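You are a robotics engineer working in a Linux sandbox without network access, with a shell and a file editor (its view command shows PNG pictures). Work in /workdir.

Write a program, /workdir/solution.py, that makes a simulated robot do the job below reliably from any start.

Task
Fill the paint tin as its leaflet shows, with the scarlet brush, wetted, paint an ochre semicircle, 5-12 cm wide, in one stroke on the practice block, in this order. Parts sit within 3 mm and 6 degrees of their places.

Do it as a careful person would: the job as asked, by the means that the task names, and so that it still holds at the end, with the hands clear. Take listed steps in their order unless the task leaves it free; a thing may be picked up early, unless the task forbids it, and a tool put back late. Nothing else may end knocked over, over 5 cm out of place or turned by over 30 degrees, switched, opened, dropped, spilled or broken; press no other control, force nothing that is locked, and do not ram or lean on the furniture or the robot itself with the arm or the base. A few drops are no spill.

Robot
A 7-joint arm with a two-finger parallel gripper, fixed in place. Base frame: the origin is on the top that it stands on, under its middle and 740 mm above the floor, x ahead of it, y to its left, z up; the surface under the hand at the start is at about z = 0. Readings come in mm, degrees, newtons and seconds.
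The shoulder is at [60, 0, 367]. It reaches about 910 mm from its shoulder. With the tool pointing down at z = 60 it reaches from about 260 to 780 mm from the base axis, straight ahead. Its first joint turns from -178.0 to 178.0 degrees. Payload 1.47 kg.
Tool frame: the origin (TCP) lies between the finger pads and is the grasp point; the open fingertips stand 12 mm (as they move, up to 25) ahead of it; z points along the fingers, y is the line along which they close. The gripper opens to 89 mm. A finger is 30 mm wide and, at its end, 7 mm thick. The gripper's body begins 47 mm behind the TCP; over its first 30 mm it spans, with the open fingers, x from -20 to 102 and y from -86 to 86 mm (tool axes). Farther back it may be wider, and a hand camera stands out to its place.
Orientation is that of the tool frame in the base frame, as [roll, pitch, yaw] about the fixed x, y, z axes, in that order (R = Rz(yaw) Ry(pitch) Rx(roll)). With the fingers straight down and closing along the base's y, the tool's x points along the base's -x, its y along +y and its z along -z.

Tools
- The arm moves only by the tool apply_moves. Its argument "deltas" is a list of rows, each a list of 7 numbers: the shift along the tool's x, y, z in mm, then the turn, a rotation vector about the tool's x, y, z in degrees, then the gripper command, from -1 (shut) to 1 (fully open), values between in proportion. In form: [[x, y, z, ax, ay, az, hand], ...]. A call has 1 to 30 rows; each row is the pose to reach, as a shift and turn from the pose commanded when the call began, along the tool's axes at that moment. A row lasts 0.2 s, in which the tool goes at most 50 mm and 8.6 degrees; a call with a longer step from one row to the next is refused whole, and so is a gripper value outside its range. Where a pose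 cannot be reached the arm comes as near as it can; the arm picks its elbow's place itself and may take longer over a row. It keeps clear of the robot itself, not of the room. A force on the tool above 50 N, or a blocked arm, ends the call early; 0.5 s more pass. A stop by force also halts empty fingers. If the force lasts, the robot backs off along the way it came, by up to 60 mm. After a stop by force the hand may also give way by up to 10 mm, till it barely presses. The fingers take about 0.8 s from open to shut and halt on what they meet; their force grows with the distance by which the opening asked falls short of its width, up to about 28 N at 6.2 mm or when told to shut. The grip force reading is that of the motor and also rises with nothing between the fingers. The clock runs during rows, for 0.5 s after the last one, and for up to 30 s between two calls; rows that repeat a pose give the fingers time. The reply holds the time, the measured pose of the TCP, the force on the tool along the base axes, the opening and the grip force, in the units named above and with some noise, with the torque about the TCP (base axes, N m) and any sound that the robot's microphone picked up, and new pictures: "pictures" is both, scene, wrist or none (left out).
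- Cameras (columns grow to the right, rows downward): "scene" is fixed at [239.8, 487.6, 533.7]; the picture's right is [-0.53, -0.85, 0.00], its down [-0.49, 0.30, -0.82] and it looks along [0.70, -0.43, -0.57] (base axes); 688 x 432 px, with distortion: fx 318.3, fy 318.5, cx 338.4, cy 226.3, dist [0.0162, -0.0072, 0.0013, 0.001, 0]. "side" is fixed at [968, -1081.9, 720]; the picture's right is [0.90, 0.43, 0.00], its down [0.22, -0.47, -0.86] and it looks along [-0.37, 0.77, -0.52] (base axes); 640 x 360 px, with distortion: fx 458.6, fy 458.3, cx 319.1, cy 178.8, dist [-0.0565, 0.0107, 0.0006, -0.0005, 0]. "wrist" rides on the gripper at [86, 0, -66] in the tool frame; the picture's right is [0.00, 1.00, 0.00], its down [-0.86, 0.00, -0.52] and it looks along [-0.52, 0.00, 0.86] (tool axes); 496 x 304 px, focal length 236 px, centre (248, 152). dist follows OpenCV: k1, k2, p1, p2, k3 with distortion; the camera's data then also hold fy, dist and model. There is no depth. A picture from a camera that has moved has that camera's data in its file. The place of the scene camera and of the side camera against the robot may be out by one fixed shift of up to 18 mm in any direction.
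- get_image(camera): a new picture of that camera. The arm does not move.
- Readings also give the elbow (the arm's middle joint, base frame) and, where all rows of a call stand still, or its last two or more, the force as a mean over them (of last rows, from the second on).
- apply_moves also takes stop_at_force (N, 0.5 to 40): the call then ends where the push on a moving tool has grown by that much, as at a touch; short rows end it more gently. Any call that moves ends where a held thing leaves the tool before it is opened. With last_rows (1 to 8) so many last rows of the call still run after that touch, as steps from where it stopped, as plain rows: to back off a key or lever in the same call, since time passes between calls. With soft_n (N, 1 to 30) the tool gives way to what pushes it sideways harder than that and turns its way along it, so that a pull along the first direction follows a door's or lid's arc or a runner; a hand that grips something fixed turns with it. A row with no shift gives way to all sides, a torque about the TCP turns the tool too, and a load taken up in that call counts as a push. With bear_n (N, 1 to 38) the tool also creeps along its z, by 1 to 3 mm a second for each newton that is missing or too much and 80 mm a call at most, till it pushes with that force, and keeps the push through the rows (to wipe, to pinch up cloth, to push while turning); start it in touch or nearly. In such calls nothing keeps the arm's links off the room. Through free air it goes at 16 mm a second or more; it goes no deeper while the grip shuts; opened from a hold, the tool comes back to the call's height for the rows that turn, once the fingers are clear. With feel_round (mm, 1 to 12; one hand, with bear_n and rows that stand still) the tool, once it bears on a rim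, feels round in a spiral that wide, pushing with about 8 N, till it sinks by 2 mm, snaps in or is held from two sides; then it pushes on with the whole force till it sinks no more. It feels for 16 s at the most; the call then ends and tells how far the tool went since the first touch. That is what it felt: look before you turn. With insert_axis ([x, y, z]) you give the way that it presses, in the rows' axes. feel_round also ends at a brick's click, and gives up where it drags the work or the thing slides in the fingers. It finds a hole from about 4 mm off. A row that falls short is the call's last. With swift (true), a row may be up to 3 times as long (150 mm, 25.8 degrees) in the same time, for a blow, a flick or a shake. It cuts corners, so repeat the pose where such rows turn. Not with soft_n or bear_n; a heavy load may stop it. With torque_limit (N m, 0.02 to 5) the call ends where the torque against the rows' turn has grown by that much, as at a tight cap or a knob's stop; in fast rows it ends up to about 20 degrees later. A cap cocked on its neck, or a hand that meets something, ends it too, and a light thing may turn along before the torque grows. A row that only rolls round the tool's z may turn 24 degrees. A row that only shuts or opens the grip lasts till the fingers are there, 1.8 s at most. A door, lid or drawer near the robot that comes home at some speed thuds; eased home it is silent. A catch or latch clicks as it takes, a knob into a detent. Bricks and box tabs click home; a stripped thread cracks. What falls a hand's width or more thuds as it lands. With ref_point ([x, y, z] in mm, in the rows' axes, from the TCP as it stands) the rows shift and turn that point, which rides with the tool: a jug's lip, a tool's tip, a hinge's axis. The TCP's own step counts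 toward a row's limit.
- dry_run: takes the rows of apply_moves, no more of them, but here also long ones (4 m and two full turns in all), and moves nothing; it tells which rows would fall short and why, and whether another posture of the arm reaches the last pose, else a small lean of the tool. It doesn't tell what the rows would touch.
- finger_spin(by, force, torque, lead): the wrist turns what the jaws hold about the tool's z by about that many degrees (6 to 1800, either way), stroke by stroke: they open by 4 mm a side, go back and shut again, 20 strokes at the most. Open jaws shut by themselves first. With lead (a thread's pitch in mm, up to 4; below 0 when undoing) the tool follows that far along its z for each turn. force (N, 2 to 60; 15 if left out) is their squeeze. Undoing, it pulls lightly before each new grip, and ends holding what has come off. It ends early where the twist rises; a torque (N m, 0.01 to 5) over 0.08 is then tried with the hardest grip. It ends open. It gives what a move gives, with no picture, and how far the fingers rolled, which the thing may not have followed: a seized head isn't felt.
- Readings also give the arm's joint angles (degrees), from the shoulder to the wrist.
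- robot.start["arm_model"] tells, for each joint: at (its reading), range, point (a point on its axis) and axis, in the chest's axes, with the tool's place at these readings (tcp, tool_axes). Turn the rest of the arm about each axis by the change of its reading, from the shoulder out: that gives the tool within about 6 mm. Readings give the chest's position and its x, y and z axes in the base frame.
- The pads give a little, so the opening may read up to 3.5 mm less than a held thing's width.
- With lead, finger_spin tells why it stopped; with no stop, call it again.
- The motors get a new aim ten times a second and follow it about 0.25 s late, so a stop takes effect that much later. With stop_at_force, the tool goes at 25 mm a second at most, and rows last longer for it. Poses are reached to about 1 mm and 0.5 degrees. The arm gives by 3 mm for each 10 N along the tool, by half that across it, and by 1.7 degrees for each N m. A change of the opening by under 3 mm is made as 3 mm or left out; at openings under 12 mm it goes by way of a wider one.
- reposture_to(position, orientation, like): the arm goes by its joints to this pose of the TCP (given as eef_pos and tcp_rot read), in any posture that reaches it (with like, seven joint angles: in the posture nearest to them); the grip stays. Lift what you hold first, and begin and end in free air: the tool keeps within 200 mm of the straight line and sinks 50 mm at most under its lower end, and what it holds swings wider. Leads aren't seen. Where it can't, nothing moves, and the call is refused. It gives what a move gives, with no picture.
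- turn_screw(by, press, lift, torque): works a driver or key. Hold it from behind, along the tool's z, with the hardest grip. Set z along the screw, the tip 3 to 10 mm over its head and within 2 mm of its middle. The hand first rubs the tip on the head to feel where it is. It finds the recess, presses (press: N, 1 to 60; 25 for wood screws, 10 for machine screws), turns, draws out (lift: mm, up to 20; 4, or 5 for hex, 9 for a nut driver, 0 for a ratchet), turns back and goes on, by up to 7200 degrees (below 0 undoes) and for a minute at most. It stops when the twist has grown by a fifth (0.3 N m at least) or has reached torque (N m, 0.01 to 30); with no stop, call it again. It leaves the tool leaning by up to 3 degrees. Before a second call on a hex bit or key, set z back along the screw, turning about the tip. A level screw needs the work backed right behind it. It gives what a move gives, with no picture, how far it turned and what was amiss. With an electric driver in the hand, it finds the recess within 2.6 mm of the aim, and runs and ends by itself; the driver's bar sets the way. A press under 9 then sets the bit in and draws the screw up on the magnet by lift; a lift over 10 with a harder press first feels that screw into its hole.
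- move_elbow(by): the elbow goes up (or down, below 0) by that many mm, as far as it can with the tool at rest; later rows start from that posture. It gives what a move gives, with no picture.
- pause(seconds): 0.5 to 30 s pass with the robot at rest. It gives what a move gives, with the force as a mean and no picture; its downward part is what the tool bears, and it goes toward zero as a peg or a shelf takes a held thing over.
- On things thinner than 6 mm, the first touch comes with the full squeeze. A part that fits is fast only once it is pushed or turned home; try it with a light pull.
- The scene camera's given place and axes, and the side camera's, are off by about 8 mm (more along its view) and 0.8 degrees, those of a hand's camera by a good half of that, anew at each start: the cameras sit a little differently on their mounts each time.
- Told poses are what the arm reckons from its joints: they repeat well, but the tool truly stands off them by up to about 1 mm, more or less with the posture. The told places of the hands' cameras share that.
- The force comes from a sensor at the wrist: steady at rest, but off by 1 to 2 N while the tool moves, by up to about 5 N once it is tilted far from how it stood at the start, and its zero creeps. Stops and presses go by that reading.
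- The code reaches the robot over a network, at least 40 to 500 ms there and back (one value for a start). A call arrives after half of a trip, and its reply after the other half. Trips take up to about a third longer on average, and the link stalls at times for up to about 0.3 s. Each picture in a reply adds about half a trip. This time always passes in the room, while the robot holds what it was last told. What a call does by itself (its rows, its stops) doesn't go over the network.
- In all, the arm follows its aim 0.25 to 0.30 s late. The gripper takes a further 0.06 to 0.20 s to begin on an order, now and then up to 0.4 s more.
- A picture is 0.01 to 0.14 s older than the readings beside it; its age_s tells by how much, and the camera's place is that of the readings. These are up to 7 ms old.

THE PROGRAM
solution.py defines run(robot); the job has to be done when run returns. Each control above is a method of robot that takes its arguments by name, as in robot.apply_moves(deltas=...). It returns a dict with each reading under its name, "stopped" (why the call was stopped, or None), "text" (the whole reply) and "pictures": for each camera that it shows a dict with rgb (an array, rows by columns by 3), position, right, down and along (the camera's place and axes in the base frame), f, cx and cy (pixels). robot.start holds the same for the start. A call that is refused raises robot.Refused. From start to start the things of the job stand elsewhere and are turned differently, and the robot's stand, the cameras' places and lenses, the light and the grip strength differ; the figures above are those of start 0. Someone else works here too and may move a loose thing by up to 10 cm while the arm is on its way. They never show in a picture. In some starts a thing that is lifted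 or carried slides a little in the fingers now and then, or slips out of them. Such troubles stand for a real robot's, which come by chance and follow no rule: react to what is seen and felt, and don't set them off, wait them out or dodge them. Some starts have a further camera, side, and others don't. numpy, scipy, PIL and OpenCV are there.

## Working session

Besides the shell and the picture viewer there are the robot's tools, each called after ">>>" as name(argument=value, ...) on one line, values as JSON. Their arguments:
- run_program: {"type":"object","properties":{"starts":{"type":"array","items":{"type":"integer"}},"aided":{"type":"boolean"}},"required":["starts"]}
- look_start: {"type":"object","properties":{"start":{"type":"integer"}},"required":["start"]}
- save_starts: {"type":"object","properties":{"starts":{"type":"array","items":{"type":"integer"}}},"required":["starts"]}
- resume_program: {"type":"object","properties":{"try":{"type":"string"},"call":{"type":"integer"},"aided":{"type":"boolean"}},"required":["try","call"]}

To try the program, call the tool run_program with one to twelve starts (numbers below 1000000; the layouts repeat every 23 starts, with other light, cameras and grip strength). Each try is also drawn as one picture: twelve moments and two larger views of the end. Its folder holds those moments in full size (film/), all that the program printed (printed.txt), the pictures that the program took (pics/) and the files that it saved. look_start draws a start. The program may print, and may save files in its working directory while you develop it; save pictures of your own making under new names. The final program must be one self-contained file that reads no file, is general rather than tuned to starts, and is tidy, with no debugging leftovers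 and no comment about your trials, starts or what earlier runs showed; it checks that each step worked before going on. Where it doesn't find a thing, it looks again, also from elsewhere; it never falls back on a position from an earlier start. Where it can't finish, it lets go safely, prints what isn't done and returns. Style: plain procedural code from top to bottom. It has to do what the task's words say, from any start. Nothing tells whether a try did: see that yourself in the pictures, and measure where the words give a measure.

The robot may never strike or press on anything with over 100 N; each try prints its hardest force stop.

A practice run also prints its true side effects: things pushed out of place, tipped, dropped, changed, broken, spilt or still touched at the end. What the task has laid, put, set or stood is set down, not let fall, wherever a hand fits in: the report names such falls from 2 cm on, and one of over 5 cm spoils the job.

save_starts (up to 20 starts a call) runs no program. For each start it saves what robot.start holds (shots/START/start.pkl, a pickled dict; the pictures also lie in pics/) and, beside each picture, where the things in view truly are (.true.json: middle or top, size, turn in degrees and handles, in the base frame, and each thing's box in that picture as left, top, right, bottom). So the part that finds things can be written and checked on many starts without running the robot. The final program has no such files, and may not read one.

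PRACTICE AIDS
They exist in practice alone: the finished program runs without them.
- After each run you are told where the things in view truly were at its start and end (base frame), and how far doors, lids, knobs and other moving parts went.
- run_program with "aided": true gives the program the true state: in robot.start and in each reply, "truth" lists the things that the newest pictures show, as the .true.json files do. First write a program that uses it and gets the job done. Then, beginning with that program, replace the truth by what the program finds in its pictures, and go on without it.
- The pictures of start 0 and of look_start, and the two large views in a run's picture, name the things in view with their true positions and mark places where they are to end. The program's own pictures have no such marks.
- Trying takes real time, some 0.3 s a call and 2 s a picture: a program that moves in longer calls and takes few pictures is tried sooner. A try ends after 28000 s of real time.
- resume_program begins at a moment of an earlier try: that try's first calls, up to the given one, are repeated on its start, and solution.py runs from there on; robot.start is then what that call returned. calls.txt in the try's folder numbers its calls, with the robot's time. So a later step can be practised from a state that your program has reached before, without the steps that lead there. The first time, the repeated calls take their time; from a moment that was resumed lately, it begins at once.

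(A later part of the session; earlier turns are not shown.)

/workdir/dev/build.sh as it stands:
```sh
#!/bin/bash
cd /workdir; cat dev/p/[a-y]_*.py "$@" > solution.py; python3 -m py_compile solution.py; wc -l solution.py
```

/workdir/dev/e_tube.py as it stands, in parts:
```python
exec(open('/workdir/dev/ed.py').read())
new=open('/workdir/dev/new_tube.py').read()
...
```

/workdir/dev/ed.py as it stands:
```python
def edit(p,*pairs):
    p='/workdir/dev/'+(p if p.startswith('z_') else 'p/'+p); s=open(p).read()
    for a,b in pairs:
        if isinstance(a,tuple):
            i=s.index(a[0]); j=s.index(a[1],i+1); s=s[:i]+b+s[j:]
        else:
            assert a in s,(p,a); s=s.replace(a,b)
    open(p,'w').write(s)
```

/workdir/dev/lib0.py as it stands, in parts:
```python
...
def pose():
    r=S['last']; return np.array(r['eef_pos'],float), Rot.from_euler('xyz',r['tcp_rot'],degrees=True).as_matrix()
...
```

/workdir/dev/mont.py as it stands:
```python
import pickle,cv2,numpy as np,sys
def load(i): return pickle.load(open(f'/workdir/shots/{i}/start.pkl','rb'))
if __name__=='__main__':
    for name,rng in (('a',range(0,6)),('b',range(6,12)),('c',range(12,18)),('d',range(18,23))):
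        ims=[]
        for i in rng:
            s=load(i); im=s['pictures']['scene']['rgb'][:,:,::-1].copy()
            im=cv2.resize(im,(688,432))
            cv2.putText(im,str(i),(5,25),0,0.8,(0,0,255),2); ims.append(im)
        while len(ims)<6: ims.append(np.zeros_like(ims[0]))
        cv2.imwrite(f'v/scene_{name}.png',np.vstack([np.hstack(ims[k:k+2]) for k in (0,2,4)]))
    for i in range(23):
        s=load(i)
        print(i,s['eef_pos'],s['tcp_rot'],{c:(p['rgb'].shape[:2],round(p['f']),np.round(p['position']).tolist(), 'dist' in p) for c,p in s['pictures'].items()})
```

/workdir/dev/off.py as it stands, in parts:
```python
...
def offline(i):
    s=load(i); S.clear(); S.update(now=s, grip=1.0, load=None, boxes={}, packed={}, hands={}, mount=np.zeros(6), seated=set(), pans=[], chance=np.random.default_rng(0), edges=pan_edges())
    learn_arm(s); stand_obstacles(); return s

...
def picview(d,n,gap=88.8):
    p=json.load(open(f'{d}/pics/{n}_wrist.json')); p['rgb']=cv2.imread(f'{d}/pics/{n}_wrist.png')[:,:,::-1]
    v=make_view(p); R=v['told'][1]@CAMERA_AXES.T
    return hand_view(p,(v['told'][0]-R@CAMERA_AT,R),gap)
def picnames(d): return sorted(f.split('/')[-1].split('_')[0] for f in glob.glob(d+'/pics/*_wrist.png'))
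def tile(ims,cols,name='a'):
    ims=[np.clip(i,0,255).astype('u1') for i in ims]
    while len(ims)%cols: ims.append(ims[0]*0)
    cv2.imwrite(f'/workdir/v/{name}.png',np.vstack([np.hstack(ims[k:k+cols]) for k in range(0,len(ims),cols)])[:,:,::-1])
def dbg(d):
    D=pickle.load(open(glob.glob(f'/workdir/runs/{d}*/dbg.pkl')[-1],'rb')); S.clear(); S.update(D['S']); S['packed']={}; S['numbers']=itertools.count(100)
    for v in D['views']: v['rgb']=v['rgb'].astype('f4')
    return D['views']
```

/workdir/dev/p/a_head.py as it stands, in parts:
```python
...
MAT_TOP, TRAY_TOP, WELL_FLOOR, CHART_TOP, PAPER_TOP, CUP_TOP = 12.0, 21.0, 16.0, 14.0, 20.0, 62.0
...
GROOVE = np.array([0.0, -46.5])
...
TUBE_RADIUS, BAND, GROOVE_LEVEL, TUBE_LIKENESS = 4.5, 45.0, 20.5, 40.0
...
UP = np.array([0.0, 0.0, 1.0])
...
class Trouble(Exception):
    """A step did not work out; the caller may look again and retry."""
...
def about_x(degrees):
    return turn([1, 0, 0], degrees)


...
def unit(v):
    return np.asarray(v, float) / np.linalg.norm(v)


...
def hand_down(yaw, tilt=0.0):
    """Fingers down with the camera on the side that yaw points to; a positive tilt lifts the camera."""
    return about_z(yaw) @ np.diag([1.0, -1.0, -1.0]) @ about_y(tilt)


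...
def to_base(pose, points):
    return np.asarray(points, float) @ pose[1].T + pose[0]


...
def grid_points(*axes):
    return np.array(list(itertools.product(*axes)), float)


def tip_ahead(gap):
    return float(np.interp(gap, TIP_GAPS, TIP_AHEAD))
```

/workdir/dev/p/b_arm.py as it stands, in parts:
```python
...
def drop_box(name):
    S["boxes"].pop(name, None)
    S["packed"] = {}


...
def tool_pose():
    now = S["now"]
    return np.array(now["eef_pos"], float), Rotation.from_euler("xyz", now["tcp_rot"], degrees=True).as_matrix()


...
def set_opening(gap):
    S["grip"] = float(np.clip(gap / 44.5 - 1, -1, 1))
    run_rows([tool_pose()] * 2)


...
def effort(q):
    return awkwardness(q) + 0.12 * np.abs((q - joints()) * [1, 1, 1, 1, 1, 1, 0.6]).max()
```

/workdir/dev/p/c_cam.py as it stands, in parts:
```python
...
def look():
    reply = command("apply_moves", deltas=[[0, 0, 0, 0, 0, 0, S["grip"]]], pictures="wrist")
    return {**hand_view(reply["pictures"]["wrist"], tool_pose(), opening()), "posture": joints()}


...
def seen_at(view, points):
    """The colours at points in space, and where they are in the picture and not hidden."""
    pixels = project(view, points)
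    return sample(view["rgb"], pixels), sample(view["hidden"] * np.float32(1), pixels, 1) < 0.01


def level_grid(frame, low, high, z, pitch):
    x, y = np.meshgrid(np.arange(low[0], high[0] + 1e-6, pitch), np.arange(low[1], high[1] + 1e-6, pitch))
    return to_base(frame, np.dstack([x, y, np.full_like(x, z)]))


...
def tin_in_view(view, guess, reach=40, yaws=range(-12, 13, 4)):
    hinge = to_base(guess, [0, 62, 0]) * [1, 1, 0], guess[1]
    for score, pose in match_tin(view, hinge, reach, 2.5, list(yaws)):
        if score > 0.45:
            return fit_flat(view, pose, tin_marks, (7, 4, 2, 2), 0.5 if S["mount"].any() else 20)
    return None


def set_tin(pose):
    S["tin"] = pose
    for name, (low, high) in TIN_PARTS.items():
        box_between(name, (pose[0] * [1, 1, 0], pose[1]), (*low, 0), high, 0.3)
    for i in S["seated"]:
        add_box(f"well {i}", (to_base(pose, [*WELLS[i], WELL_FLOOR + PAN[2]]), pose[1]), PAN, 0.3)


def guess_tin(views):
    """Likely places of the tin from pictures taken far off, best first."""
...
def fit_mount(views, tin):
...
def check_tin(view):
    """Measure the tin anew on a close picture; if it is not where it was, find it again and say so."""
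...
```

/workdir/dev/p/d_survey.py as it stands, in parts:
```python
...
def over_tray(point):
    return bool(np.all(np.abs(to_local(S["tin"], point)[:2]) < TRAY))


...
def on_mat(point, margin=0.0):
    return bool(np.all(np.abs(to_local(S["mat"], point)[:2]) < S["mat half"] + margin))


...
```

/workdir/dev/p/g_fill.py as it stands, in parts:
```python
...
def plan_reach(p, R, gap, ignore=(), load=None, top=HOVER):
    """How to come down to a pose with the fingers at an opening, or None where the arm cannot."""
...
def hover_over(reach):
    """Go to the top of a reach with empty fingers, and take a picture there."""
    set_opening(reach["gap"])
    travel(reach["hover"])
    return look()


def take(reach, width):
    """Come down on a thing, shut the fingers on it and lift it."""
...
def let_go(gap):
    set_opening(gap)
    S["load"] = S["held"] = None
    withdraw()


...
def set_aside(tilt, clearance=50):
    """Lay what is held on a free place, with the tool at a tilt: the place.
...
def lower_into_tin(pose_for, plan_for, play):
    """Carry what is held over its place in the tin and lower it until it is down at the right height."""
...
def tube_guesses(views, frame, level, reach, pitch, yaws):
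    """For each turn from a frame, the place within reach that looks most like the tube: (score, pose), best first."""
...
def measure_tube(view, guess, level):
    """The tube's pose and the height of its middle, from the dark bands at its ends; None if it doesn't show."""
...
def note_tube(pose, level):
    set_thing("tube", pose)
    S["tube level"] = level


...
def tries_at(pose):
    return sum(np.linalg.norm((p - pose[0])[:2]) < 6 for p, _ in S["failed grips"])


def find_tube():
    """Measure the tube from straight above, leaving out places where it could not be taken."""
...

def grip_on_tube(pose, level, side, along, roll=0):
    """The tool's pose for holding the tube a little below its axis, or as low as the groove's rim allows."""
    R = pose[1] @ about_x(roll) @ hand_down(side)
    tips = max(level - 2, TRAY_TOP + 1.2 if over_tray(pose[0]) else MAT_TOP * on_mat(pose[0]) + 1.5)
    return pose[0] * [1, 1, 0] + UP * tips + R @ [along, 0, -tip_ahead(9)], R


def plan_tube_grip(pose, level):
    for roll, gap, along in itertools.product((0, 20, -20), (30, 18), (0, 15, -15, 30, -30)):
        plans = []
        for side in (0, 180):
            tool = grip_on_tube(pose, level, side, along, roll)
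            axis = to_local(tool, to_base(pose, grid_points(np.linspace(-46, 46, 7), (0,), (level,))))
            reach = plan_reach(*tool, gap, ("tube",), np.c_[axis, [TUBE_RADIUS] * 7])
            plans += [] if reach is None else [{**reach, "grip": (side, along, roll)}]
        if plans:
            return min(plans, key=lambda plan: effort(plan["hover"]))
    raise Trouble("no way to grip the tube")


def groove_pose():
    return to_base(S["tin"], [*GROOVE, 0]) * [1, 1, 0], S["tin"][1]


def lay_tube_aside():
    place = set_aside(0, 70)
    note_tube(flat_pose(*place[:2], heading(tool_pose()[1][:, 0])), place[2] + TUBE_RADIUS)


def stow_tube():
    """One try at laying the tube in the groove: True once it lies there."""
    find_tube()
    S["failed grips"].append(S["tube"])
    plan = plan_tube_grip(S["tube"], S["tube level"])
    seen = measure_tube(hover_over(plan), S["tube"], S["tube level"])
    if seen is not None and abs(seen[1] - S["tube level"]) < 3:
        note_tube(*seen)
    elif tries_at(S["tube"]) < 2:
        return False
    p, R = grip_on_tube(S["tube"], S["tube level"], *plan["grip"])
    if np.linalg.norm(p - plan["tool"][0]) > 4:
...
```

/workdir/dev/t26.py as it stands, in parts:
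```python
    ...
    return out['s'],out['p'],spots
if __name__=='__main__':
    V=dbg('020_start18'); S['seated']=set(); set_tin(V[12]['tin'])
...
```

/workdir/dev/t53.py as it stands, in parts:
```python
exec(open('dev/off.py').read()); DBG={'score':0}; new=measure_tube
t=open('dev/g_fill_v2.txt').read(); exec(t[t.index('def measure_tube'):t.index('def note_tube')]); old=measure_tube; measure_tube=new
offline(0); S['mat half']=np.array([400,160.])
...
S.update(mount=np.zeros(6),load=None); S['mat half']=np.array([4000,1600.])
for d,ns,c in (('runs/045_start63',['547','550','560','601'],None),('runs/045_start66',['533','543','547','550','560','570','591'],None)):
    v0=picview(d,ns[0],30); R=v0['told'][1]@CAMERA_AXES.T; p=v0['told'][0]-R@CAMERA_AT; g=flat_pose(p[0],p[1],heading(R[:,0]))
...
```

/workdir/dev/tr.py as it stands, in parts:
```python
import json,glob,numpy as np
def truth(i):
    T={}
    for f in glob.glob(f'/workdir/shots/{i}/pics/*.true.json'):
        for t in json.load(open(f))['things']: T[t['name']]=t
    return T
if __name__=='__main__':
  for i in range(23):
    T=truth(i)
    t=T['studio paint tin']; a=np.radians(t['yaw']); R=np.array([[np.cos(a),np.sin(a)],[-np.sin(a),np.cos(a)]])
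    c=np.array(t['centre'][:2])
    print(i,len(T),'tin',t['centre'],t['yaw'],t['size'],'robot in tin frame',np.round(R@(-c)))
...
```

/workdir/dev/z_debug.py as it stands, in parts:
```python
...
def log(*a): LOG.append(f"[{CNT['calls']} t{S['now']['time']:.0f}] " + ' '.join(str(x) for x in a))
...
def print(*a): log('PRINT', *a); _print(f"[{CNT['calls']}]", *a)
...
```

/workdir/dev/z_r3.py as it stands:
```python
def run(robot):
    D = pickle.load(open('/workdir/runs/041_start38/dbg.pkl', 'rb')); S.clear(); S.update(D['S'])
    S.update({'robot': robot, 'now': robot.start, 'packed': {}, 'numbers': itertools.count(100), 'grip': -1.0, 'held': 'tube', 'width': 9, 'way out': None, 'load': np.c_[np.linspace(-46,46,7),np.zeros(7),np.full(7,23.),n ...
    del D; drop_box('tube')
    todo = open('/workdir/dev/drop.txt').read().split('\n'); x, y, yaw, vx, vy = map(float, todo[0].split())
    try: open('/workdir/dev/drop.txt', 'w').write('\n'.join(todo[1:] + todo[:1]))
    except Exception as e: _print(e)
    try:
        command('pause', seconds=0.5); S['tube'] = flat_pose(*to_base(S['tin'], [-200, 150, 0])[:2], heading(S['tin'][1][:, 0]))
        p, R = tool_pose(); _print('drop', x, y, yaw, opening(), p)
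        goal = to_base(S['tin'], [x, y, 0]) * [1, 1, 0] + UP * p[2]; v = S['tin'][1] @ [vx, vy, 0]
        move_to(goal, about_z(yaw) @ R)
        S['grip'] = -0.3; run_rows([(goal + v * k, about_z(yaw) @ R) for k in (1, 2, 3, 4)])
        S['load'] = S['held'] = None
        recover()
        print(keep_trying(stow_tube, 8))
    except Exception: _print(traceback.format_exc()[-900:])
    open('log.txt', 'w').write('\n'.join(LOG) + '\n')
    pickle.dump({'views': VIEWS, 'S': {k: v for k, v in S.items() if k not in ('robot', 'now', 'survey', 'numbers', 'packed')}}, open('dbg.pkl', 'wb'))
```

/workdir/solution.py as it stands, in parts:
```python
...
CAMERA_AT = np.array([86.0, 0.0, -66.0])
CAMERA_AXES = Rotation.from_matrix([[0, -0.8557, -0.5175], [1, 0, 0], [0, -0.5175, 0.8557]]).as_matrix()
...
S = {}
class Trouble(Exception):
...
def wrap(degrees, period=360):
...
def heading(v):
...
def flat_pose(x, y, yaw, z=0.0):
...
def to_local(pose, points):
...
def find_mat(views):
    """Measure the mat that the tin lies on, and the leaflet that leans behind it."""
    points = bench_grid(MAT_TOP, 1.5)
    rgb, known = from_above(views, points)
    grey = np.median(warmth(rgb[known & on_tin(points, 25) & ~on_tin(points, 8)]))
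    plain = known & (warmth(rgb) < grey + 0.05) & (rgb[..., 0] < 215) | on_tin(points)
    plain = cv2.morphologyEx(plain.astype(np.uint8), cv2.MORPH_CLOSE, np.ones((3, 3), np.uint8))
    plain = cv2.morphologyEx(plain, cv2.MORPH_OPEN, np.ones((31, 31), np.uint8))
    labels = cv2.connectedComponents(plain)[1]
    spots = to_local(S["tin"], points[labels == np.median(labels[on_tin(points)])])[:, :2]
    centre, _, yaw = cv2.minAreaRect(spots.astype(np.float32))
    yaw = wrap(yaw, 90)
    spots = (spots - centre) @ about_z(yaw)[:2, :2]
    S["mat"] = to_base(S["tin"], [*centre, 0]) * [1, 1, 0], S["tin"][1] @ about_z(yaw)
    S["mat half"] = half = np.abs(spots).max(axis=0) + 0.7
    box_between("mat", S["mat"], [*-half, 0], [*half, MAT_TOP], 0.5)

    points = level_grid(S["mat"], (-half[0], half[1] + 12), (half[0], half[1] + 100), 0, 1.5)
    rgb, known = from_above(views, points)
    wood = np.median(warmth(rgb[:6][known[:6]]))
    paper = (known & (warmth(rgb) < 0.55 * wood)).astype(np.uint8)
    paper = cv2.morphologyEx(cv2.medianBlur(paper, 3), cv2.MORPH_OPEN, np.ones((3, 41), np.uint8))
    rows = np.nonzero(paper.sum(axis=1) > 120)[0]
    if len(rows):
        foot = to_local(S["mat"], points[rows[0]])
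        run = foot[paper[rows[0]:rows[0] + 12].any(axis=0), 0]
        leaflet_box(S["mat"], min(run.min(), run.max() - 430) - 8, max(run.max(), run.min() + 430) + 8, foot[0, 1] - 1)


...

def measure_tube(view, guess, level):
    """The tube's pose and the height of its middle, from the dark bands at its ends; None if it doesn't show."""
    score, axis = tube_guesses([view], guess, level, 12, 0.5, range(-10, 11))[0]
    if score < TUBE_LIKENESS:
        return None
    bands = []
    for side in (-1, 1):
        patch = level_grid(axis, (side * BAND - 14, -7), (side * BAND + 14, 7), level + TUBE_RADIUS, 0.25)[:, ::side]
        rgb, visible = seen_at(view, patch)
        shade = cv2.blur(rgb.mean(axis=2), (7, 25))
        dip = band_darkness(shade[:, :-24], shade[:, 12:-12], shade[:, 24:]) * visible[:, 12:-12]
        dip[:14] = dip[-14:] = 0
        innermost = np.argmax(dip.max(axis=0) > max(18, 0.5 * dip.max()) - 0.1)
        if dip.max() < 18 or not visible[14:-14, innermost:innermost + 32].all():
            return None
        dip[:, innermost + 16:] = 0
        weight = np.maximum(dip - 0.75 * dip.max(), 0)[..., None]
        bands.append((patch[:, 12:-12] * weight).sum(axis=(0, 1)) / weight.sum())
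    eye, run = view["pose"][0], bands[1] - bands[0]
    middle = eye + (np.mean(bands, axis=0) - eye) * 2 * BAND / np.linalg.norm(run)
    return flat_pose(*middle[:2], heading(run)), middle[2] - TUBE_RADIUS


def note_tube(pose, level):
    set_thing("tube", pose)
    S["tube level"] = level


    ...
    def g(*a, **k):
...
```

```bash
cd /workdir; cat dev/p/h_paint.py
```

```text
# ---------------------------------------------------------------- painting
#
# A hold on the brush is (side, tilt, aside, ahead, lever): side 0 has the camera towards the handle's end
# and 180 towards the tip, and tilt is the tool's tilt at which the brush lies level. Under a push of a few
# newtons the brush pivots between the pads, about a point that lies aside and ahead of the TCP and a
# lever's length from the tip. So the tip is kept on a surface by rolling the hand steadily about that
# point, by the "feed".

def brush_tool(hold, tip, yaw, slope, feed=0.0):
    """The tool's pose with the brush's tip at a point and its handle rising at a slope towards yaw."""
    side, tilt, aside, ahead, lever = hold
    sign = -1 if side else 1
    R = hand_down(yaw + side, tilt + (slope + feed) * sign)
    return tip + about_z(yaw) @ about_y(-slope) @ [lever, 0, 0] + R @ [aside * sign, 0, -ahead], R


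def pivoted(hold, feed):
    side, tilt, *pivot = hold
    return side, tilt + feed * (-1 if side else 1), *pivot


def on_brush(hold, along, across=(0,)):
    """Points of the held brush in the tool's frame, by their distances from its tip and from its axis."""
    return to_local(brush_tool(hold, np.zeros(3), 0, 0), grid_points(along, across, (0,)))


def brush_balls(hold):
    along = np.arange(0, 201, 12.5)
    return np.c_[on_brush(hold, along), np.minimum(along / 3, 5)]


def keep_brush(hold):
    S["hold"], S["load"] = hold, brush_balls(hold)


def measure_brush(view):
    """Note how far the brush has slid in the fingers, by where its scarlet handle begins."""
    along = np.arange(30, 62, 0.25)
    points = to_base(tool_pose(), on_brush(S["hold"], along, np.arange(-2, 2.1, 0.5)))
    rgb = seen_at(view, points)[0].reshape(len(along), -1, 3)
    redness = np.median((rgb[..., 0] - rgb[..., 1]) / (rgb.sum(axis=2) + 30), axis=1)
    rise = gaussian_filter1d(redness, 4, order=1)
    if rise.max() < 0.012:
        raise Trouble("the brush does not show in the fingers as it should")
    keep_brush((*S["hold"][:4], S["hold"][4] + FERRULE_END - along[rise.argmax()]))


def lying_brush_tool(hold, pose, level):
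    return brush_tool(hold, to_base(pose, [-100, 0, level]), heading(pose[1][:, 0]), 0)


def steepening_feed(hold):
    """The feed that brings the brush as near the fingers' direction as it can be pressed."""
    return hold[1] - 45


def steepening_path(hold, yaw, slope):
    """Each path is a list of (tip, slope, feed). This one presses the handle's end on a free place."""
    tip = S["free place"] + 2.5 * UP - about_z(yaw) @ about_y(-slope) @ [200, 0, 0]
    return [(tip, slope, feed) for feed in np.linspace(0, steepening_feed(hold) - 1.5, 16)]


def dipping_path(hold, yaw, slope):
    return [(S["cup"][0] - about_z(yaw) @ [11, 0, 0] + UP * 30, slope, 0)]


def rubbing_path(hold, yaw, slope):
    return [(to_base(well_pose(OCHRE), [0, 5 * np.sin(k * np.pi / 4), PAN[2]]), slope, feed)
            for k, feed in enumerate(np.linspace(2, RUB_FEED + 1, 73))]


def chatter(path, yaw):
    """How apt the tip is to hop, as it does where a steep brush is pushed along."""
    return max(-(b[0] - a[0]) @ about_z(yaw)[:, 0] / (np.linalg.norm(b[0] - a[0]) + 0.1) * np.tan(np.radians(a[1]))
               for a, b in zip(path, path[1:] + path[-1:]))


def paper_frame(place):
    """A frame at a place on the practice block, which faces the way that the tin does."""
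    centre, R = S["block"]
    R = R @ about_z(180 * (R[:, 0] @ S["tin"][1][:, 0] < 0))
    return to_base((centre, R), [*place, PAPER_TOP]), R


def stroke_path(hold, yaw, slope):
    """The semicircle, gone round in the smoothest way."""
    angles = np.linspace(0, np.pi, 10)
    figure = np.r_[np.c_[-np.cos(angles), np.sin(angles), 0 * angles], grid_points((0.33, -0.33, -1), (0,), (0,))]
    paths = []
    for mirror, order in itertools.product((1, -1), (1, -1)):
        tips = FIGURE_RADIUS * (figure[::order] * [mirror, 1, 1] - [0, 0.5, 0])
        tips = to_base(paper_frame(S["figure place"]), tips)
        run = np.r_[0, np.cumsum(np.linalg.norm(np.diff(tips, axis=0), axis=1))]
        landing = [(tips[0], slope, feed) for feed in (-6, -3, 0)]
        paths.append(landing + [(tip, slope + (LAST_SLOPE - slope) * part, 3 + (STROKE_FEED - 3) * part)
                                for tip, part in zip(tips, run / run[-1])])
    return min(paths, key=lambda path: chatter(path, yaw))


# For each stage: its path, the slopes that suit it, and the height from which the brush comes down.
STAGES = {"steepen": (steepening_path, (-25, -21), HOVER), "dip": (dipping_path, (50, 45, 55), CUP_TOP + 20),
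          "rub": (rubbing_path, (40, 35), HOVER), "stroke": (stroke_path, (27, 31, 35, 39), HOVER)}


def plan_stage(name, hold):
    """The direction and slope of the brush in which the arm best does a stage, or None."""
    path_for, slopes, top = STAGES[name]
    load, plans = brush_balls(hold), []
    for slope, yaw in itertools.product(slopes, range(0, 360, 20)):
        path = path_for(hold, yaw, slope)
        poses = [brush_tool(hold, tip, yaw, *rest) for tip, *rest in path]
        checked = poses[::len(poses) // 8 + 1] + [poses[-1], (poses[-1][0] + 30 * UP, poses[-1][1])]
        raised = load[to_base(poses[0], load[:, :3])[:, 2] > top + 20]
        room = min(hand_room(*pose, 10, ("clutter",), raised) for pose in checked)
        reach = plan_reach(*poses[0], 10, (), load, top) if room > 3 else None
        end = reach and follow_poses(reach["hover"], checked, 10, ("clutter",), room=1)
        if within_limits(end, 8) and within_limits(reach["hover"], 8):
            cost = awkwardness(reach["hover"]) + awkwardness(end) + 3 * abs(slopes[0] - slope) + 2 * max(0, 20 - room)
            cost += 80 * chatter(path, yaw) * (name == "stroke")
            plans.append({**reach, "yaw": yaw, "slope": slope, "start": path[0][0], "poses": poses, "cost": cost})
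    return min(plans, key=lambda plan: plan["cost"] + 0.5 * effort(plan["hover"]), default=None)


def brush_grips(level):
    """The ways to take the brush, each as deep in the fingers as the floor under it allows."""
    floor, plans = max(levels_near(S["brush"][0], 20)), []
    for side, tilt in itertools.product((180, 0), (0, 10, 19, 22, 26, 31)):
        aside = 15 - tilt / 6
        grip, lever = (side, -tilt if side else tilt, aside), BRUSH_GRIP - aside
        p, R = lying_brush_tool((*grip, tip_ahead(10), lever), S["brush"], level)
        depth = min(12, (p[2] - lowest(R, 10) - floor - 1.5) / -R[2, 2])
        hold = *grip, tip_ahead(10) - depth, lever
        reach = plan_reach(*lying_brush_tool(hold, S["brush"], level), 30, ("brush",), brush_balls(hold))
        if depth > 1 and reach is not None:
            plans.append({**reach, "hold": hold, "cost": 2 * awkwardness(reach["hover"]) + 3 * (12 - depth)})
    return plans


def painting_grips():
    """Choose a blank place on the block: the grips, with the tip in the camera's sight, that do for all stages."""
    grips = [plan for plan in brush_grips(BRUSH_LEVEL) if plan["hold"][0] == 180]
    blank = [place for place in FIGURE_PLACES if place not in S["figures"]]
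    for place in sorted(blank, key=lambda place: abs(np.linalg.norm(paper_frame(place)[0] - S["shoulder"]) - 600)):
        S["figure place"], plans = place, []
        for plan in grips:
            stages = [plan_stage(name, pivoted(plan["hold"], steepening_feed(plan["hold"]) + feed))
                      for name, feed in (("dip", 0), ("rub", 0), ("stroke", RUB_FEED))]
            if all(stages):
                plans.append({**plan, "cost": plan["cost"] + sum(stage["cost"] for stage in stages)})
        if plans:
            return plans
    raise Trouble("no blank place on the block can be painted on")


def brush_level():
    """The height of the brush's middle: on its rests, or on whatever it lies on."""
    x, y, _ = to_local(S["brush home"], S["brush"][0])
    if abs(x) < 30 and abs(y) < 5 and S["brush"][1][:, 0] @ S["brush home"][1][:, 0] > 0.99:
        return BRUSH_LEVEL
    return max(levels_near(S["brush"][0], 5)) + 5


def take_brush(plans):
    if not plans:
        raise Trouble("no way to hold the brush")
    plan = min(plans, key=lambda option: option["cost"])
    score, pose = refine_thing("brush", [hover_over(plan)], S["brush"], brush_level())
    if score < 0.35 or abs(to_local(S["brush"], pose[0])[1]) > 4:
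        raise Trouble("the brush is no longer as it was")
    drop_box("brush")
    take(plan, 9.7)
    S["held"] = "brush"
    keep_brush(plan["hold"])


def go_to_stage(name):
    plan = plan_stage(name, S["hold"])
    carry_to(plan)
    return plan


def steepen_brush():
    """Pivot the brush in the fingers, so that its tip points more nearly the way that they do."""
    for S["free place"] in free_places(60)[:24:2]:
        if plan_stage("steepen", S["hold"]) is not None:
            break
    poses = go_to_stage("steepen")["poses"]
    if move_to(*poses[0], 8, stop_at_force=8) or run_rows(poses, stop_at_force=15):
        raise Trouble("the brush did not pivot")
    keep_brush(pivoted(S["hold"], steepening_feed(S["hold"])))
    withdraw()


def wet_brush():
    plan = go_to_stage("dip")
    p, R = plan["tool"]
    move_to(p + plan["lift"], R)
    if move_to(p, R, 5, stop_at_force=4):
        raise Trouble("the brush met something in the cup")
    command("pause", seconds=1.5)
    check_hold()
    withdraw(10)


def lift_brush(feed, level):
    keep_brush(pivoted(S["hold"], feed))
    move_by(UP * (HOVER - level + 3), 8)
    S["way out"] = None


def take_up_paint():
    """Feel for the ochre paint with the tip, and rub on it."""
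    find_tin_again()
    plan = go_to_stage("rub")
    measure_brush(look())
    yaw, slope = plan["yaw"], plan["slope"]
    path = rubbing_path(S["hold"], yaw, slope)
    high = touch_down(*brush_tool(S["hold"], path[0][0], yaw, slope), 2, 9)
    if abs(high) > 8:
        raise Trouble("the tip did not meet the paint where it should")
    keep_brush(pivoted(S["hold"], -np.degrees(high / S["hold"][4] / np.cos(np.radians(slope)))))
    for first in range(0, len(path), 25):
        run_rows([brush_tool(S["hold"], tip, yaw, *rest) for tip, *rest in path[first:first + 25]], stop_at_force=15)
    lift_brush(RUB_FEED, WELL_FLOOR + 2 * PAN[2])


def tuft_is_ochre(view):
    """Whether the held brush's tuft shows a strong yellow, against the white of the block."""
    points = to_base(tool_pose(), on_brush(S["hold"], TUFT + np.arange(-4, 4.1, 0.5), np.arange(-4, 4.1, 0.5)))
    tuft = seen_at(view, points)[0] / S["white"]
    paper = seen_at(view, level_grid(S["block"], -BLOCK, BLOCK, PAPER_TOP, 3))[0].mean(axis=2)
    return np.percentile(tuft[:, 0] - tuft[:, 2], 85) > 0.45 * np.percentile(paper, 75)


def make_stroke():
    """The whole figure in one slow call, from above the paper to above it again."""
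    view = find_again("block", 230)
    measure_brush(view)
    if not tuft_is_ochre(view):
        raise Trouble("the brush did not take up enough paint")
    plan = go_to_stage("stroke")
    poses, S["figures"][S["figure place"]] = plan["poses"], plan["start"]
    stopped = run_rows(poses + [(poses[-1][0] + 8 * UP, poses[-1][1])], stop_at_force=20)
    lift_brush(STROKE_FEED - 1, PAPER_TOP)
    if stopped:
        raise Trouble("the stroke was cut short")


def return_brush():
    """Lay the brush on its rests. Where the hand cannot tilt enough, the rests press it level."""
    side, level_at, *pivot = S["hold"]
    for tilt in level_at + np.array(sorted(range(-45, 46, 3), key=abs)):
        reach = plan_reach(*lying_brush_tool((side, tilt, *pivot), S["brush home"], BRUSH_LEVEL), 26, (), S["load"])
        if reach is not None and hand_room(*reach["tool"], 10, ("clutter",)) > 1:
            carry_to(reach)
            touch_down(*reach["tool"], 4 if tilt == level_at else 11, 1.5)
            let_go(26)
            return set_thing("brush", S["brush home"])
    raise Trouble("the brush's rests cannot be reached")


def put_brush_away():
    """See that the brush lies on its rests, and put it there if it does not."""
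    find_again("brush", 200)
    if brush_level() == BRUSH_LEVEL:
        return True
    take_brush(brush_grips(brush_level()))
    return_brush()
    return False


def is_one_line(rgb, excused):
    """Whether a picture, at a pixel to the mm, shows a closed line of paint over 5 cm wide, and unbroken.

    Where the tip has hopped, the line has a gap, a neck, or a darker spot where its parts overlap.
    """
    line = warmth(rgb) > np.percentile(warmth(rgb)[~excused], 15) + 0.06
    core = distance_transform_edt(np.pad(line | excused, 1))[1:-1, 1:-1] > 4.5
    enclosed = binary_fill_holes(core) & ~line & ~excused
    if enclosed.sum() < 80 or np.count_nonzero(line.sum(axis=0) > 3) < 55:
        return False
    density = np.log(np.median(rgb[enclosed, 1]) / (rgb[..., 1] + 1))[core & ~excused]
    return np.sum(density > 1.42 * np.percentile(density, 75)) < 4


def semicircle_shows():
    """Look at the last figure on the block. Its two ends may overlap."""
    place, start = list(S["figures"].items())[-1]
    set_opening(89)
    view = find_again("block", 230)
    points = level_grid(paper_frame(place), (-42, -30), (42, 30), 0, 1)
    rgb, visible = seen_at(view, points)
    return is_one_line(rgb, ~visible | (np.linalg.norm(points - start, axis=2) < 17))


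def paint():
    """One try at the semicircle, on a blank place of the block: True once it shows there."""
    if S["figures"] and semicircle_shows():
        return True
    find_again("block", 230)
    find_again("cup", 190)
    if not put_brush_away():
        return False
    take_brush(painting_grips())
    steepen_brush()
    wet_brush()
    take_up_paint()
    make_stroke()
    return_brush()
    return semicircle_shows()
```

```bash
cd /workdir; python3 - <<'E'
exec(open('dev/off.py').read())
d='runs/045_start64'; ns=sorted(picnames(d),key=int); print(len(ns),ns[-40:])
ims=[]
for n in ns[-27:-7]:
    im=cv2.imread(f'{d}/pics/{n}_wrist.png')[:,:,::-1].copy(); cv2.putText(im,n,(5,25),0,0.9,(255,0,0),2); ims.append(cv2.resize(im,None,fx=.75,fy=.75,interpolation=cv2.INTER_AREA))
tile(ims,4)
E
sed -n 380,420p runs/045_start64/calls.txt | tr '\n' ';'
```

```text
102 ['275', '280', '287', '292', '297', '304', '310', '314', '321', '330', '333', '339', '345', '348', '361', '364', '371', '383', '387', '399', '402', '408', '420', '423', '429', '434', '438', '448', '458', '465', '472', '474', '476', '478', '482', '502', '504', '513', '528', '530']
380 807.7 s apply_moves;381 809.2 s apply_moves;382 810.8 s apply_moves;383 811.9 s apply_moves;384 813.6 s apply_moves;385 815.2 s reposture_to;386 816.8 s reposture_to;387 817.9 s apply_moves;388 819.3 s apply_moves;389 821.6 s apply_moves;390 823.3 s apply_moves;391 824.6 s apply_moves;392 826.0 s pause;393 828.0 s apply_moves;394 829.6 s apply_moves;395 830.8 s reposture_to;396 831.9 s apply_moves;397 833.4 s apply_moves;398 835.5 s apply_moves;399 837.2 s apply_moves;400 839.7 s apply_moves;401 841.1 s pause;402 842.6 s apply_moves;403 844.3 s apply_moves;404 846.1 s apply_moves;405 847.2 s reposture_to;406 848.4 s apply_moves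;407 849.9 s apply_moves;408 852.0 s apply_moves;409 853.9 s apply_moves;410 855.6 s apply_moves;411 857.9 s reposture_to;412 859.4 s reposture_to;413 860.5 s apply_moves;414 862.8 s apply_moves;415 868.1 s apply_moves;416 869.6 s apply_moves;417 871.1 s apply_moves;418 872.9 s apply_moves;419 873.9 s apply_moves;420 875.8 s reposture_to;
```

View /workdir/v/a.png

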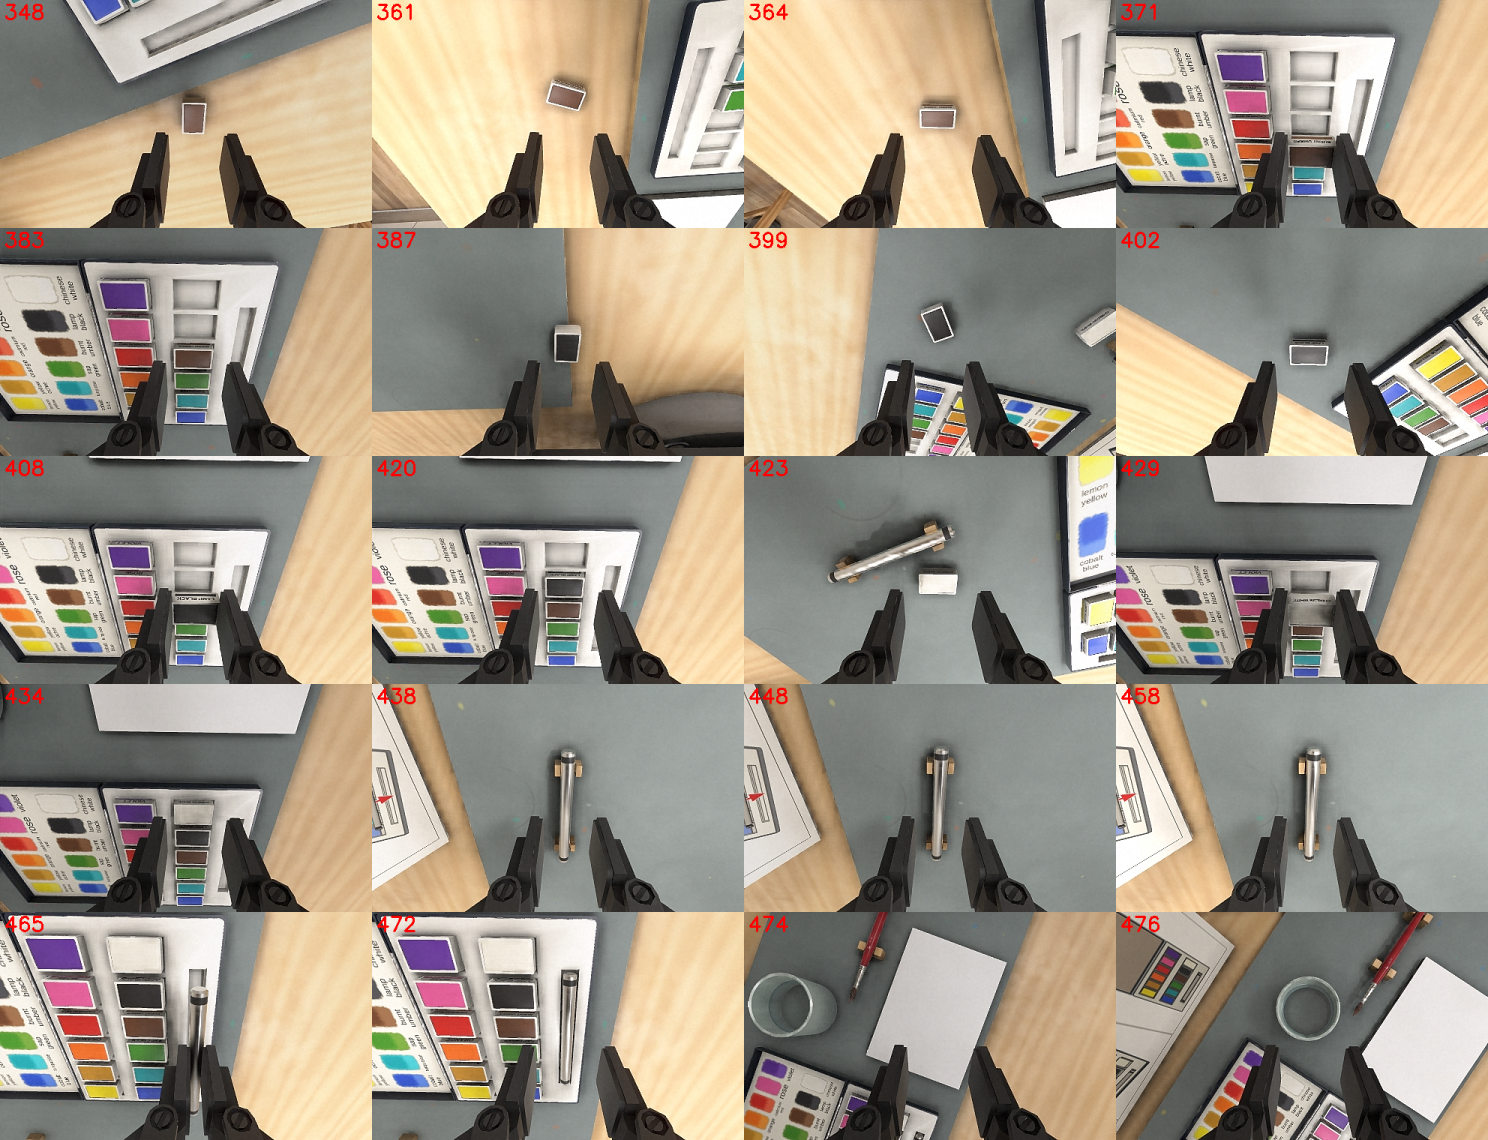

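```bash
cd /workdir; cat > dev/t57.py <<'E'
exec(open('dev/off.py').read()); offline(0); new=measure_tube
t=open('dev/g_fill_v2.txt').read(); exec(t[t.index('def measure_tube'):t.index('def note_tube')]); old=measure_tube
S.update(mount=np.full(6,1e-6),load=None); S['mat half']=np.array([4000,1600.]); S['mat']=flat_pose(0,0,0)
d='runs/045_start64'; ns=['438','448','458']
v0=picview(d,ns[0],30); R=v0['told'][1]@CAMERA_AXES.T; p=v0['told'][0]-R@CAMERA_AT; g=flat_pose(p[0],p[1],heading(R[:,0]))
for n in ns:
    v=picview(d,n,30); print(n,v['told'][0])
    for f in (old,new):
        r=f(v,g,24); print('  ',r and (to_local(g,r[0][0]),round(wrap(heading(r[0][1][:,0])-heading(g[1][:,0])),1),round(r[1],1)))
E
python3 dev/t57.py; printf 'def run(robot):\n    s = robot.start\n    print(s["time"], s["eef_pos"], s["finger_gap"], s["stopped"], s["wrist_force"])\n' > solution.py
```

```text
438 [395.3 387.8 139.6]
   (array([ 4.43, -6.48,  0.  ]), -0.5, np.float64(30.0))
   (array([ 4.57, -5.62,  0.  ]), -0.7, np.float64(30.1))
448 [393.6 387.9 139.9]
   (array([ 4.78, -6.72,  0.  ]), 0.0, np.float64(30.4))
   (array([ 4.8 , -6.23,  0.  ]), -0.7, np.float64(30.3))
458 [393.8 388.  139.8]
   (array([ 4.5, -7.1,  0. ]), 0.1, np.float64(30.4))
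   (array([ 4.43, -6.79,  0.  ]), -0.7, np.float64(30.2))
```

>>> resume_program(try="045_start64", call=399)

```text
start 64: the program ran to its end; ended at 837 s after 0 calls; force stops 1, the hardest at 50 N; side effects: tin travel brush is still touched; picture: runs/054_start64/film.png
truly, at the start (base frame, mm): studio paint tin middle [505.0, 238.0, 17.0], turned 0.0 degrees; lemon yellow whole pan middle [273.0, 193.0, 18.0], turned 37.0 degrees; yellow ochre whole pan middle [137.0, 220.0, 18.0], turned -92.0 degrees; orange whole pan middle [385.0, 371.0, 18.0], turned 55.0 degrees; cadmium red whole pan middle [136.0, 275.0, 18.0], turned 65.0 degrees; rose whole pan middle [402.0, 134.0, 10.0], turned 65.0 degrees; violet whole pan middle [336.0, 213.0, 18.0], turned -174.0 degrees; cobalt blue whole pan middle [110.0, 341.0, 18.0], turned -176.0 degrees; turquoise whole pan middle [352.0, -43.0, 6.0], turned -135.0 degrees; sap green whole pan middle [671.0, 99.0, 6.0], turned 16.0 degrees; burnt umber whole pan middle [461.0, 127.0, 6.0], turned -23.0 degrees; lamp black whole pan middle [211.0, 155.0, 18.0], turned 84.0 degrees; chinese white whole pan middle [329.0, 351.0, 18.0], turned -114.0 degrees; travel brush tube middle [305.0, 388.0, 24.0], turned 0.0 degrees; scarlet brush middle [780.0, 327.0, 27.0], turned 180.0 degrees; practice block middle [710.0, 227.0, 16.0], turned 0.0 degrees
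truly, at the end (base frame, mm): studio paint tin middle [505.0, 238.0, 17.0], turned 0.0 degrees; lemon yellow whole pan middle [446.0, 274.0, 22.0], turned 180.0 degrees; yellow ochre whole pan middle [470.0, 274.0, 22.0], turned 0.0 degrees; orange whole pan middle [494.0, 274.0, 22.0], turned 180.0 degrees; cadmium red whole pan middle [517.0, 274.0, 22.0], turned 0.0 degrees; rose whole pan middle [541.0, 274.0, 22.0], turned 0.0 degrees; violet whole pan middle [565.0, 274.0, 22.0], turned -180.0 degrees; cobalt blue whole pan middle [446.0, 228.0, 22.0], turned 1.0 degrees; turquoise whole pan middle [469.0, 227.0, 22.0], turned 0.0 degrees; sap green whole pan middle [493.0, 228.0, 22.0], turned -180.0 degrees; burnt umber whole pan middle [517.0, 228.0, 22.0], turned 180.0 degrees; lamp black whole pan middle [540.0, 228.0, 22.0], turned 0.0 degrees; chinese white whole pan middle [565.0, 228.0, 22.0], turned 180.0 degrees; travel brush tube middle [305.0, 387.0, 24.0], turned 0.0 degrees; scarlet brush middle [780.0, 327.0, 27.0], turned 180.0 degrees; practice block middle [710.0, 227.0, 16.0], turned 0.0 degrees
837.2 [307.5, 389.6, 52.8] 0.0 stopped in row 1: the force on the tool passed its limit at 50 N (the readings are from after the stop); the commanded pose is now the measured one [0.5, -0.1, 6.6]
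```

```bash
cd /workdir; cat > dev/t58.py <<'E'
exec(open('dev/off.py').read()); new=measure_tube
t=open('dev/g_fill_v2.txt').read(); exec(t[t.index('def measure_tube'):t.index('def note_tube')]); old=measure_tube
def remount(d):
    offline(0); names=sorted(picnames(d),key=int); V=[picview(d,n) for n in names[:10]]
    tin=None
    for v in V[:2]:
        for g in guess_tin([v]):
            f=tin_in_view(v,g)
            if f is not None and tin is None: tin=f[0]
    tin=fit_mount(V[1:9],tin); set_tin(tin); S['mat']=tin; S['mat half']=np.array([400,240.]); return tin
if __name__=='__main__':
  for d,ns in (('runs/045_start64',['438','448','458']),('runs/045_start66',['533']),('runs/045_start63',['547'])):
    tin=remount(d); print(d,S['mount'],tin[0]); g=(to_base(tin,[-200,150,0])*[1,1,0],tin[1])
    for n in ns:
        v=picview(d,n,30); R=v['told'][1]@CAMERA_AXES.T; print(n,v['told'][0]-R@CAMERA_AT)
        for f in (old,new):
            r=f(v,g,24); print('  ',r and (to_local(g,r[0][0]),round(wrap(heading(r[0][1][:,0])-heading(g[1][:,0])),1),round(r[1],1)))
E
python3 dev/t58.py
```

```text
runs/045_start64 [-5.99  4.79  7.64  0.26 -0.17 -1.  ] [505.41 237.26   0.45]
438 [309.36 387.99  73.52]
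   (array([0.39, 0.7 , 0.  ]), 0.1, np.float64(25.2))
   (array([0.39, 0.7 , 0.  ]), 0.1, np.float64(25.2))
448 [307.65 388.1   73.83]
   (array([0.66, 0.15, 0.  ]), 0.1, np.float64(25.4))
   (array([0.66, 0.15, 0.  ]), 0.1, np.float64(25.4))
458 [307.81 388.14  73.78]
   (array([ 0.29, -0.42,  0.  ]), 0.1, np.float64(25.3))
   (array([ 0.29, -0.42,  0.  ]), 0.1, np.float64(25.3))
runs/045_start66 [ 0.04  0.98  7.08 -0.12 -0.05  0.02] [453.21 128.42  -0.15]
533 [701.58 164.76  74.13]
   (array([0.28, 0.71, 0.  ]), -0.0, np.float64(24.5))
   (array([0.29, 0.75, 0.  ]), -0.0, np.float64(24.5))
runs/045_start63 [-5.43 -2.7  -0.88 -0.2  -0.5  -0.33] [ 508.54 -182.71    0.01]
547 [469.93  67.38  73.71]
   (array([-0.05,  0.68,  0.  ]), 0.1, np.float64(24.3))
   (array([-0.05,  0.68,  0.  ]), 0.1, np.float64(24.3))
```

```bash
cd /workdir; python3 - <<'E'
import glob,re
out=[]
for f in sorted(glob.glob('runs/0[2345]*/log.txt')):
    L=open(f).read().split('\n')
    ts=[l.split('] touch ')[1].split(' ')[0] for l in L if '] touch ' in l and re.search(r' (8\.\d|9\.[0-2]|7\.\d)$',l)]
    tk=[l.split('] took ')[1].split(' ')[0] for l in L if '] took ' in l and float(l.split('] took ')[1].split(' ')[0])<9.3]
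    if ts: out.append(f"{f[5:8]}{f[14:-8]}:{'/'.join(tk)}>{'/'.join(ts)}")
print('  '.join(out))
E
```

```text
02014:8.9>-0.8  02514:9.2/9.2>-0.11/-0.41  02818:8.8>-0.9  02822:8.7>-1.6  0284:8.9>-1.4  03123:8.8>-1.1  03125:8.9>-1.8  03126:8.8>-0.7  03128:8.8>-1.5  03129:8.5>-1.4  03139:8.4>-1.4  03524:8.8>-2.3  03530:8.8>-1.2  03531:8.7>-1.0  03532:8.8>-1.4  03534:8.8>-1.4  03535:9.0>-1.3  03536:9.0>-1.4  0360:9.2>-0.04  03612:9.1>-0.89  0362:9.1>-0.09  0367:9.2>-0.49  03933:8.4>-0.9  03937:8.8>-1.4  03940:8.9>-1.3  03942:8.9>-1.3  03945:9.0>-1.7  04041:8.8>-1.3  04043:8.8>-1.7  04044:8.6>-1.0  04127:9.0>-1.4  04138:8.9>-1.4  04447:8.8>-1.1  04452:8.8>-1.6  04738:8.9>-1.4  04838:8.9>-0.5  04938:8.9>-1.4  05038:8.9>-1.6  05138:8.9>-0.6  05238:8.9>-1.4  05338:8.9>-1.4
```

```bash
cd /workdir; python3 - <<'E'
exec(open('/workdir/dev/ed.py').read())
s=open('/workdir/dev/p/g_fill.py').read()
s=s[:s.index('def grip_on_tube')]+'''def grip_on_tube(pose, level, side, along, roll=0):
    """The tool's pose with the fingertips well below the tube's axis, or as low as the ground allows."""
    R = pose[1] @ about_x(roll) @ hand_down(side)
    ground = TRAY_TOP if over_tray(pose[0]) else MAT_TOP * on_mat(pose[0])
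    tips = max(level - S["tin"][0][2] - 3.3, ground + 1.2)
    return to_base(pose, [along, 0, tips]) - R[:, 2] * tip_ahead(9), R


def groove_pose():
    return to_base(S["tin"], [*GROOVE, 0]) * [1, 1, 0], S["tin"][1]


def plan_tube_grip(pose, level):
    """A grip as near the tube's middle as can be; one that has an end in the groove is taken near the other."""
    places = 0, 15, -15, 30, -30
    if over_tray(pose[0]) and level < TRAY_TOP + 3:
        places = [np.copysign(30, (pose[0] - groove_pose()[0]) @ pose[1][:, 0])]
    for roll, gap, along in itertools.product((0, 20, -20), (30, 18), places):
        plans = []
        for side in (0, 180):
            tool = grip_on_tube(pose, level, side, along, roll)
            axis = to_local(tool, to_base(pose, grid_points(np.linspace(-46, 46, 7), (0,), (level,))))
            reach = plan_reach(*tool, gap, ("tube",), np.c_[axis, [TUBE_RADIUS] * 7])
            plans += [] if reach is None else [{**reach, "grip": (side, along, roll)}]
        if plans:
            return min(plans, key=lambda plan: effort(plan["hover"]))
    raise Trouble("no way to grip the tube")


def take_tube():
    """Look at the tube once more and take it; False if it seems to lie differently."""
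    S["failed grips"].append(S["tube"])
    plan = plan_tube_grip(S["tube"], S["tube level"])
    seen = measure_tube(hover_over(plan), S["tube"], S["tube level"])
    if seen is not None and abs(seen[1] - S["tube level"]) < 2.5:
        note_tube(*seen)
    elif tries_at(S["tube"]) < 2:
        return False
    p, R = grip_on_tube(S["tube"], S["tube level"], *plan["grip"])
    if np.linalg.norm(p - plan["tool"][0]) > 4:
        return False
    drop_box("tube")
    take({**plan, "tool": (p, R)}, 2 * TUBE_RADIUS)
    S["held"] = "tube"
    S["failed grips"].clear()
    return True


def lay_tube_aside():
    place = set_aside(0, 70)
    note_tube(flat_pose(*place[:2], heading(tool_pose()[1][:, 0])), place[2] + TUBE_RADIUS)


def tube_in_groove():
    off = to_local(S["tin"], S["tube"][0] + UP * S["tube level"]) - [*GROOVE, GROOVE_LEVEL]
    return np.all(np.abs(off) < (3, 2.2, 1.5))


def stow_tube():
    """One try at laying the tube in the groove: True once it shows there."""
    def over_groove():
        return grip_on_tube(groove_pose(), GROOVE_LEVEL, side, S["load"][:, 0].mean() * (1 if side else -1))

    find_tube()
    if tube_in_groove() or not take_tube():
        return tube_in_groove()
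    side = 180 * (tool_pose()[1][:, 0] @ S["tin"][1][:, 0] < 0)
    if plan_reach(*over_groove(), 15, (), S["load"]) is None:
        side = 180 - side
    lower_into_tin(over_groove, lambda: plan_reach(*over_groove(), 15, (), S["load"]), 0.3)
    let_go(15)
    note_tube(groove_pose(), GROOVE_LEVEL)
    set_opening(40)
    view = look()
    check_tin(view)
    seen = measure_tube(view, groove_pose(), GROOVE_LEVEL)
    if seen is None:
        raise Trouble("the tube does not show in the groove")
    note_tube(*seen)
    return tube_in_groove()


'''
open('/workdir/dev/p/g_fill.py','w').write(s)
E
python3 - <<'E'
exec(open('/workdir/dev/off.py').read())
print(hand_down(0)[:,0],hand_down(180)[:,0])
# top views of the tube in the groove from earlier debug runs
import os
sc=[]
for f in sorted(glob.glob('/workdir/runs/0[34]*/dbg.pkl'))[-26:]:
    d=os.path.dirname(f).split('/')[-1]
    try: V=dbg(d)
    except Exception: continue
    for v in V[-14:]:
        t=[t for k,t in v['truth'].items() if k.startswith('travel')]
        if not t or t[0]['centre'][2]>22 or v['tin'] is None: continue
        S['tin']=v['tin']; g=groove_pose()
        if np.linalg.norm(np.array(t[0]['centre'][:2])-g[0][:2])>4: continue
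        if unit(v['pose'][0]-g[0])[2]>0.9 and seen_at(v,level_grid(g,(-55,-7),(55,7),25,2))[1].all():
            s=tube_guesses([v],g,28,12,0.5,range(-10,11))[0][0]; r=measure_tube(v,g,28.5)
            print(d,round(np.linalg.norm(v['pose'][0]-g[0])),round(s),r and to_local(S['tin'],r[0][0]+UP*r[1])-[*GROOVE,GROOVE_LEVEL])
E
```

```text
[1. 0. 0.] [-1.  0.  0.]
039_start45 326 52 [ 0.26  0.76 -0.55]
039_start45 204 71 [-0.39  1.8  -0.68]
040_start41 341 61 [-0.81  1.65  0.66]
```

```bash
cd /workdir; sed -i 's/x, y, yaw, vx, vy = map/x, y, yaw, vx, vy, dz = map/; s/+ UP \* p\[2\]; v =/+ UP * p[2]; v =/; s/        move_to(goal, about_z(yaw) @ R)/        move_to(goal, about_z(yaw) @ R); goal = goal - UP * dz; move_to(goal, None, 4)/' dev/z_r3.py; printf -- "5 -46.5 0 0 0 24.5\n-5 -46.5 0 0 0 24.5\n-200 150 0 0 0 26" > dev/drop.txt; dev/build.sh dev/z_debug.py dev/z_r3.py
```

```text
2331 solution.py
```

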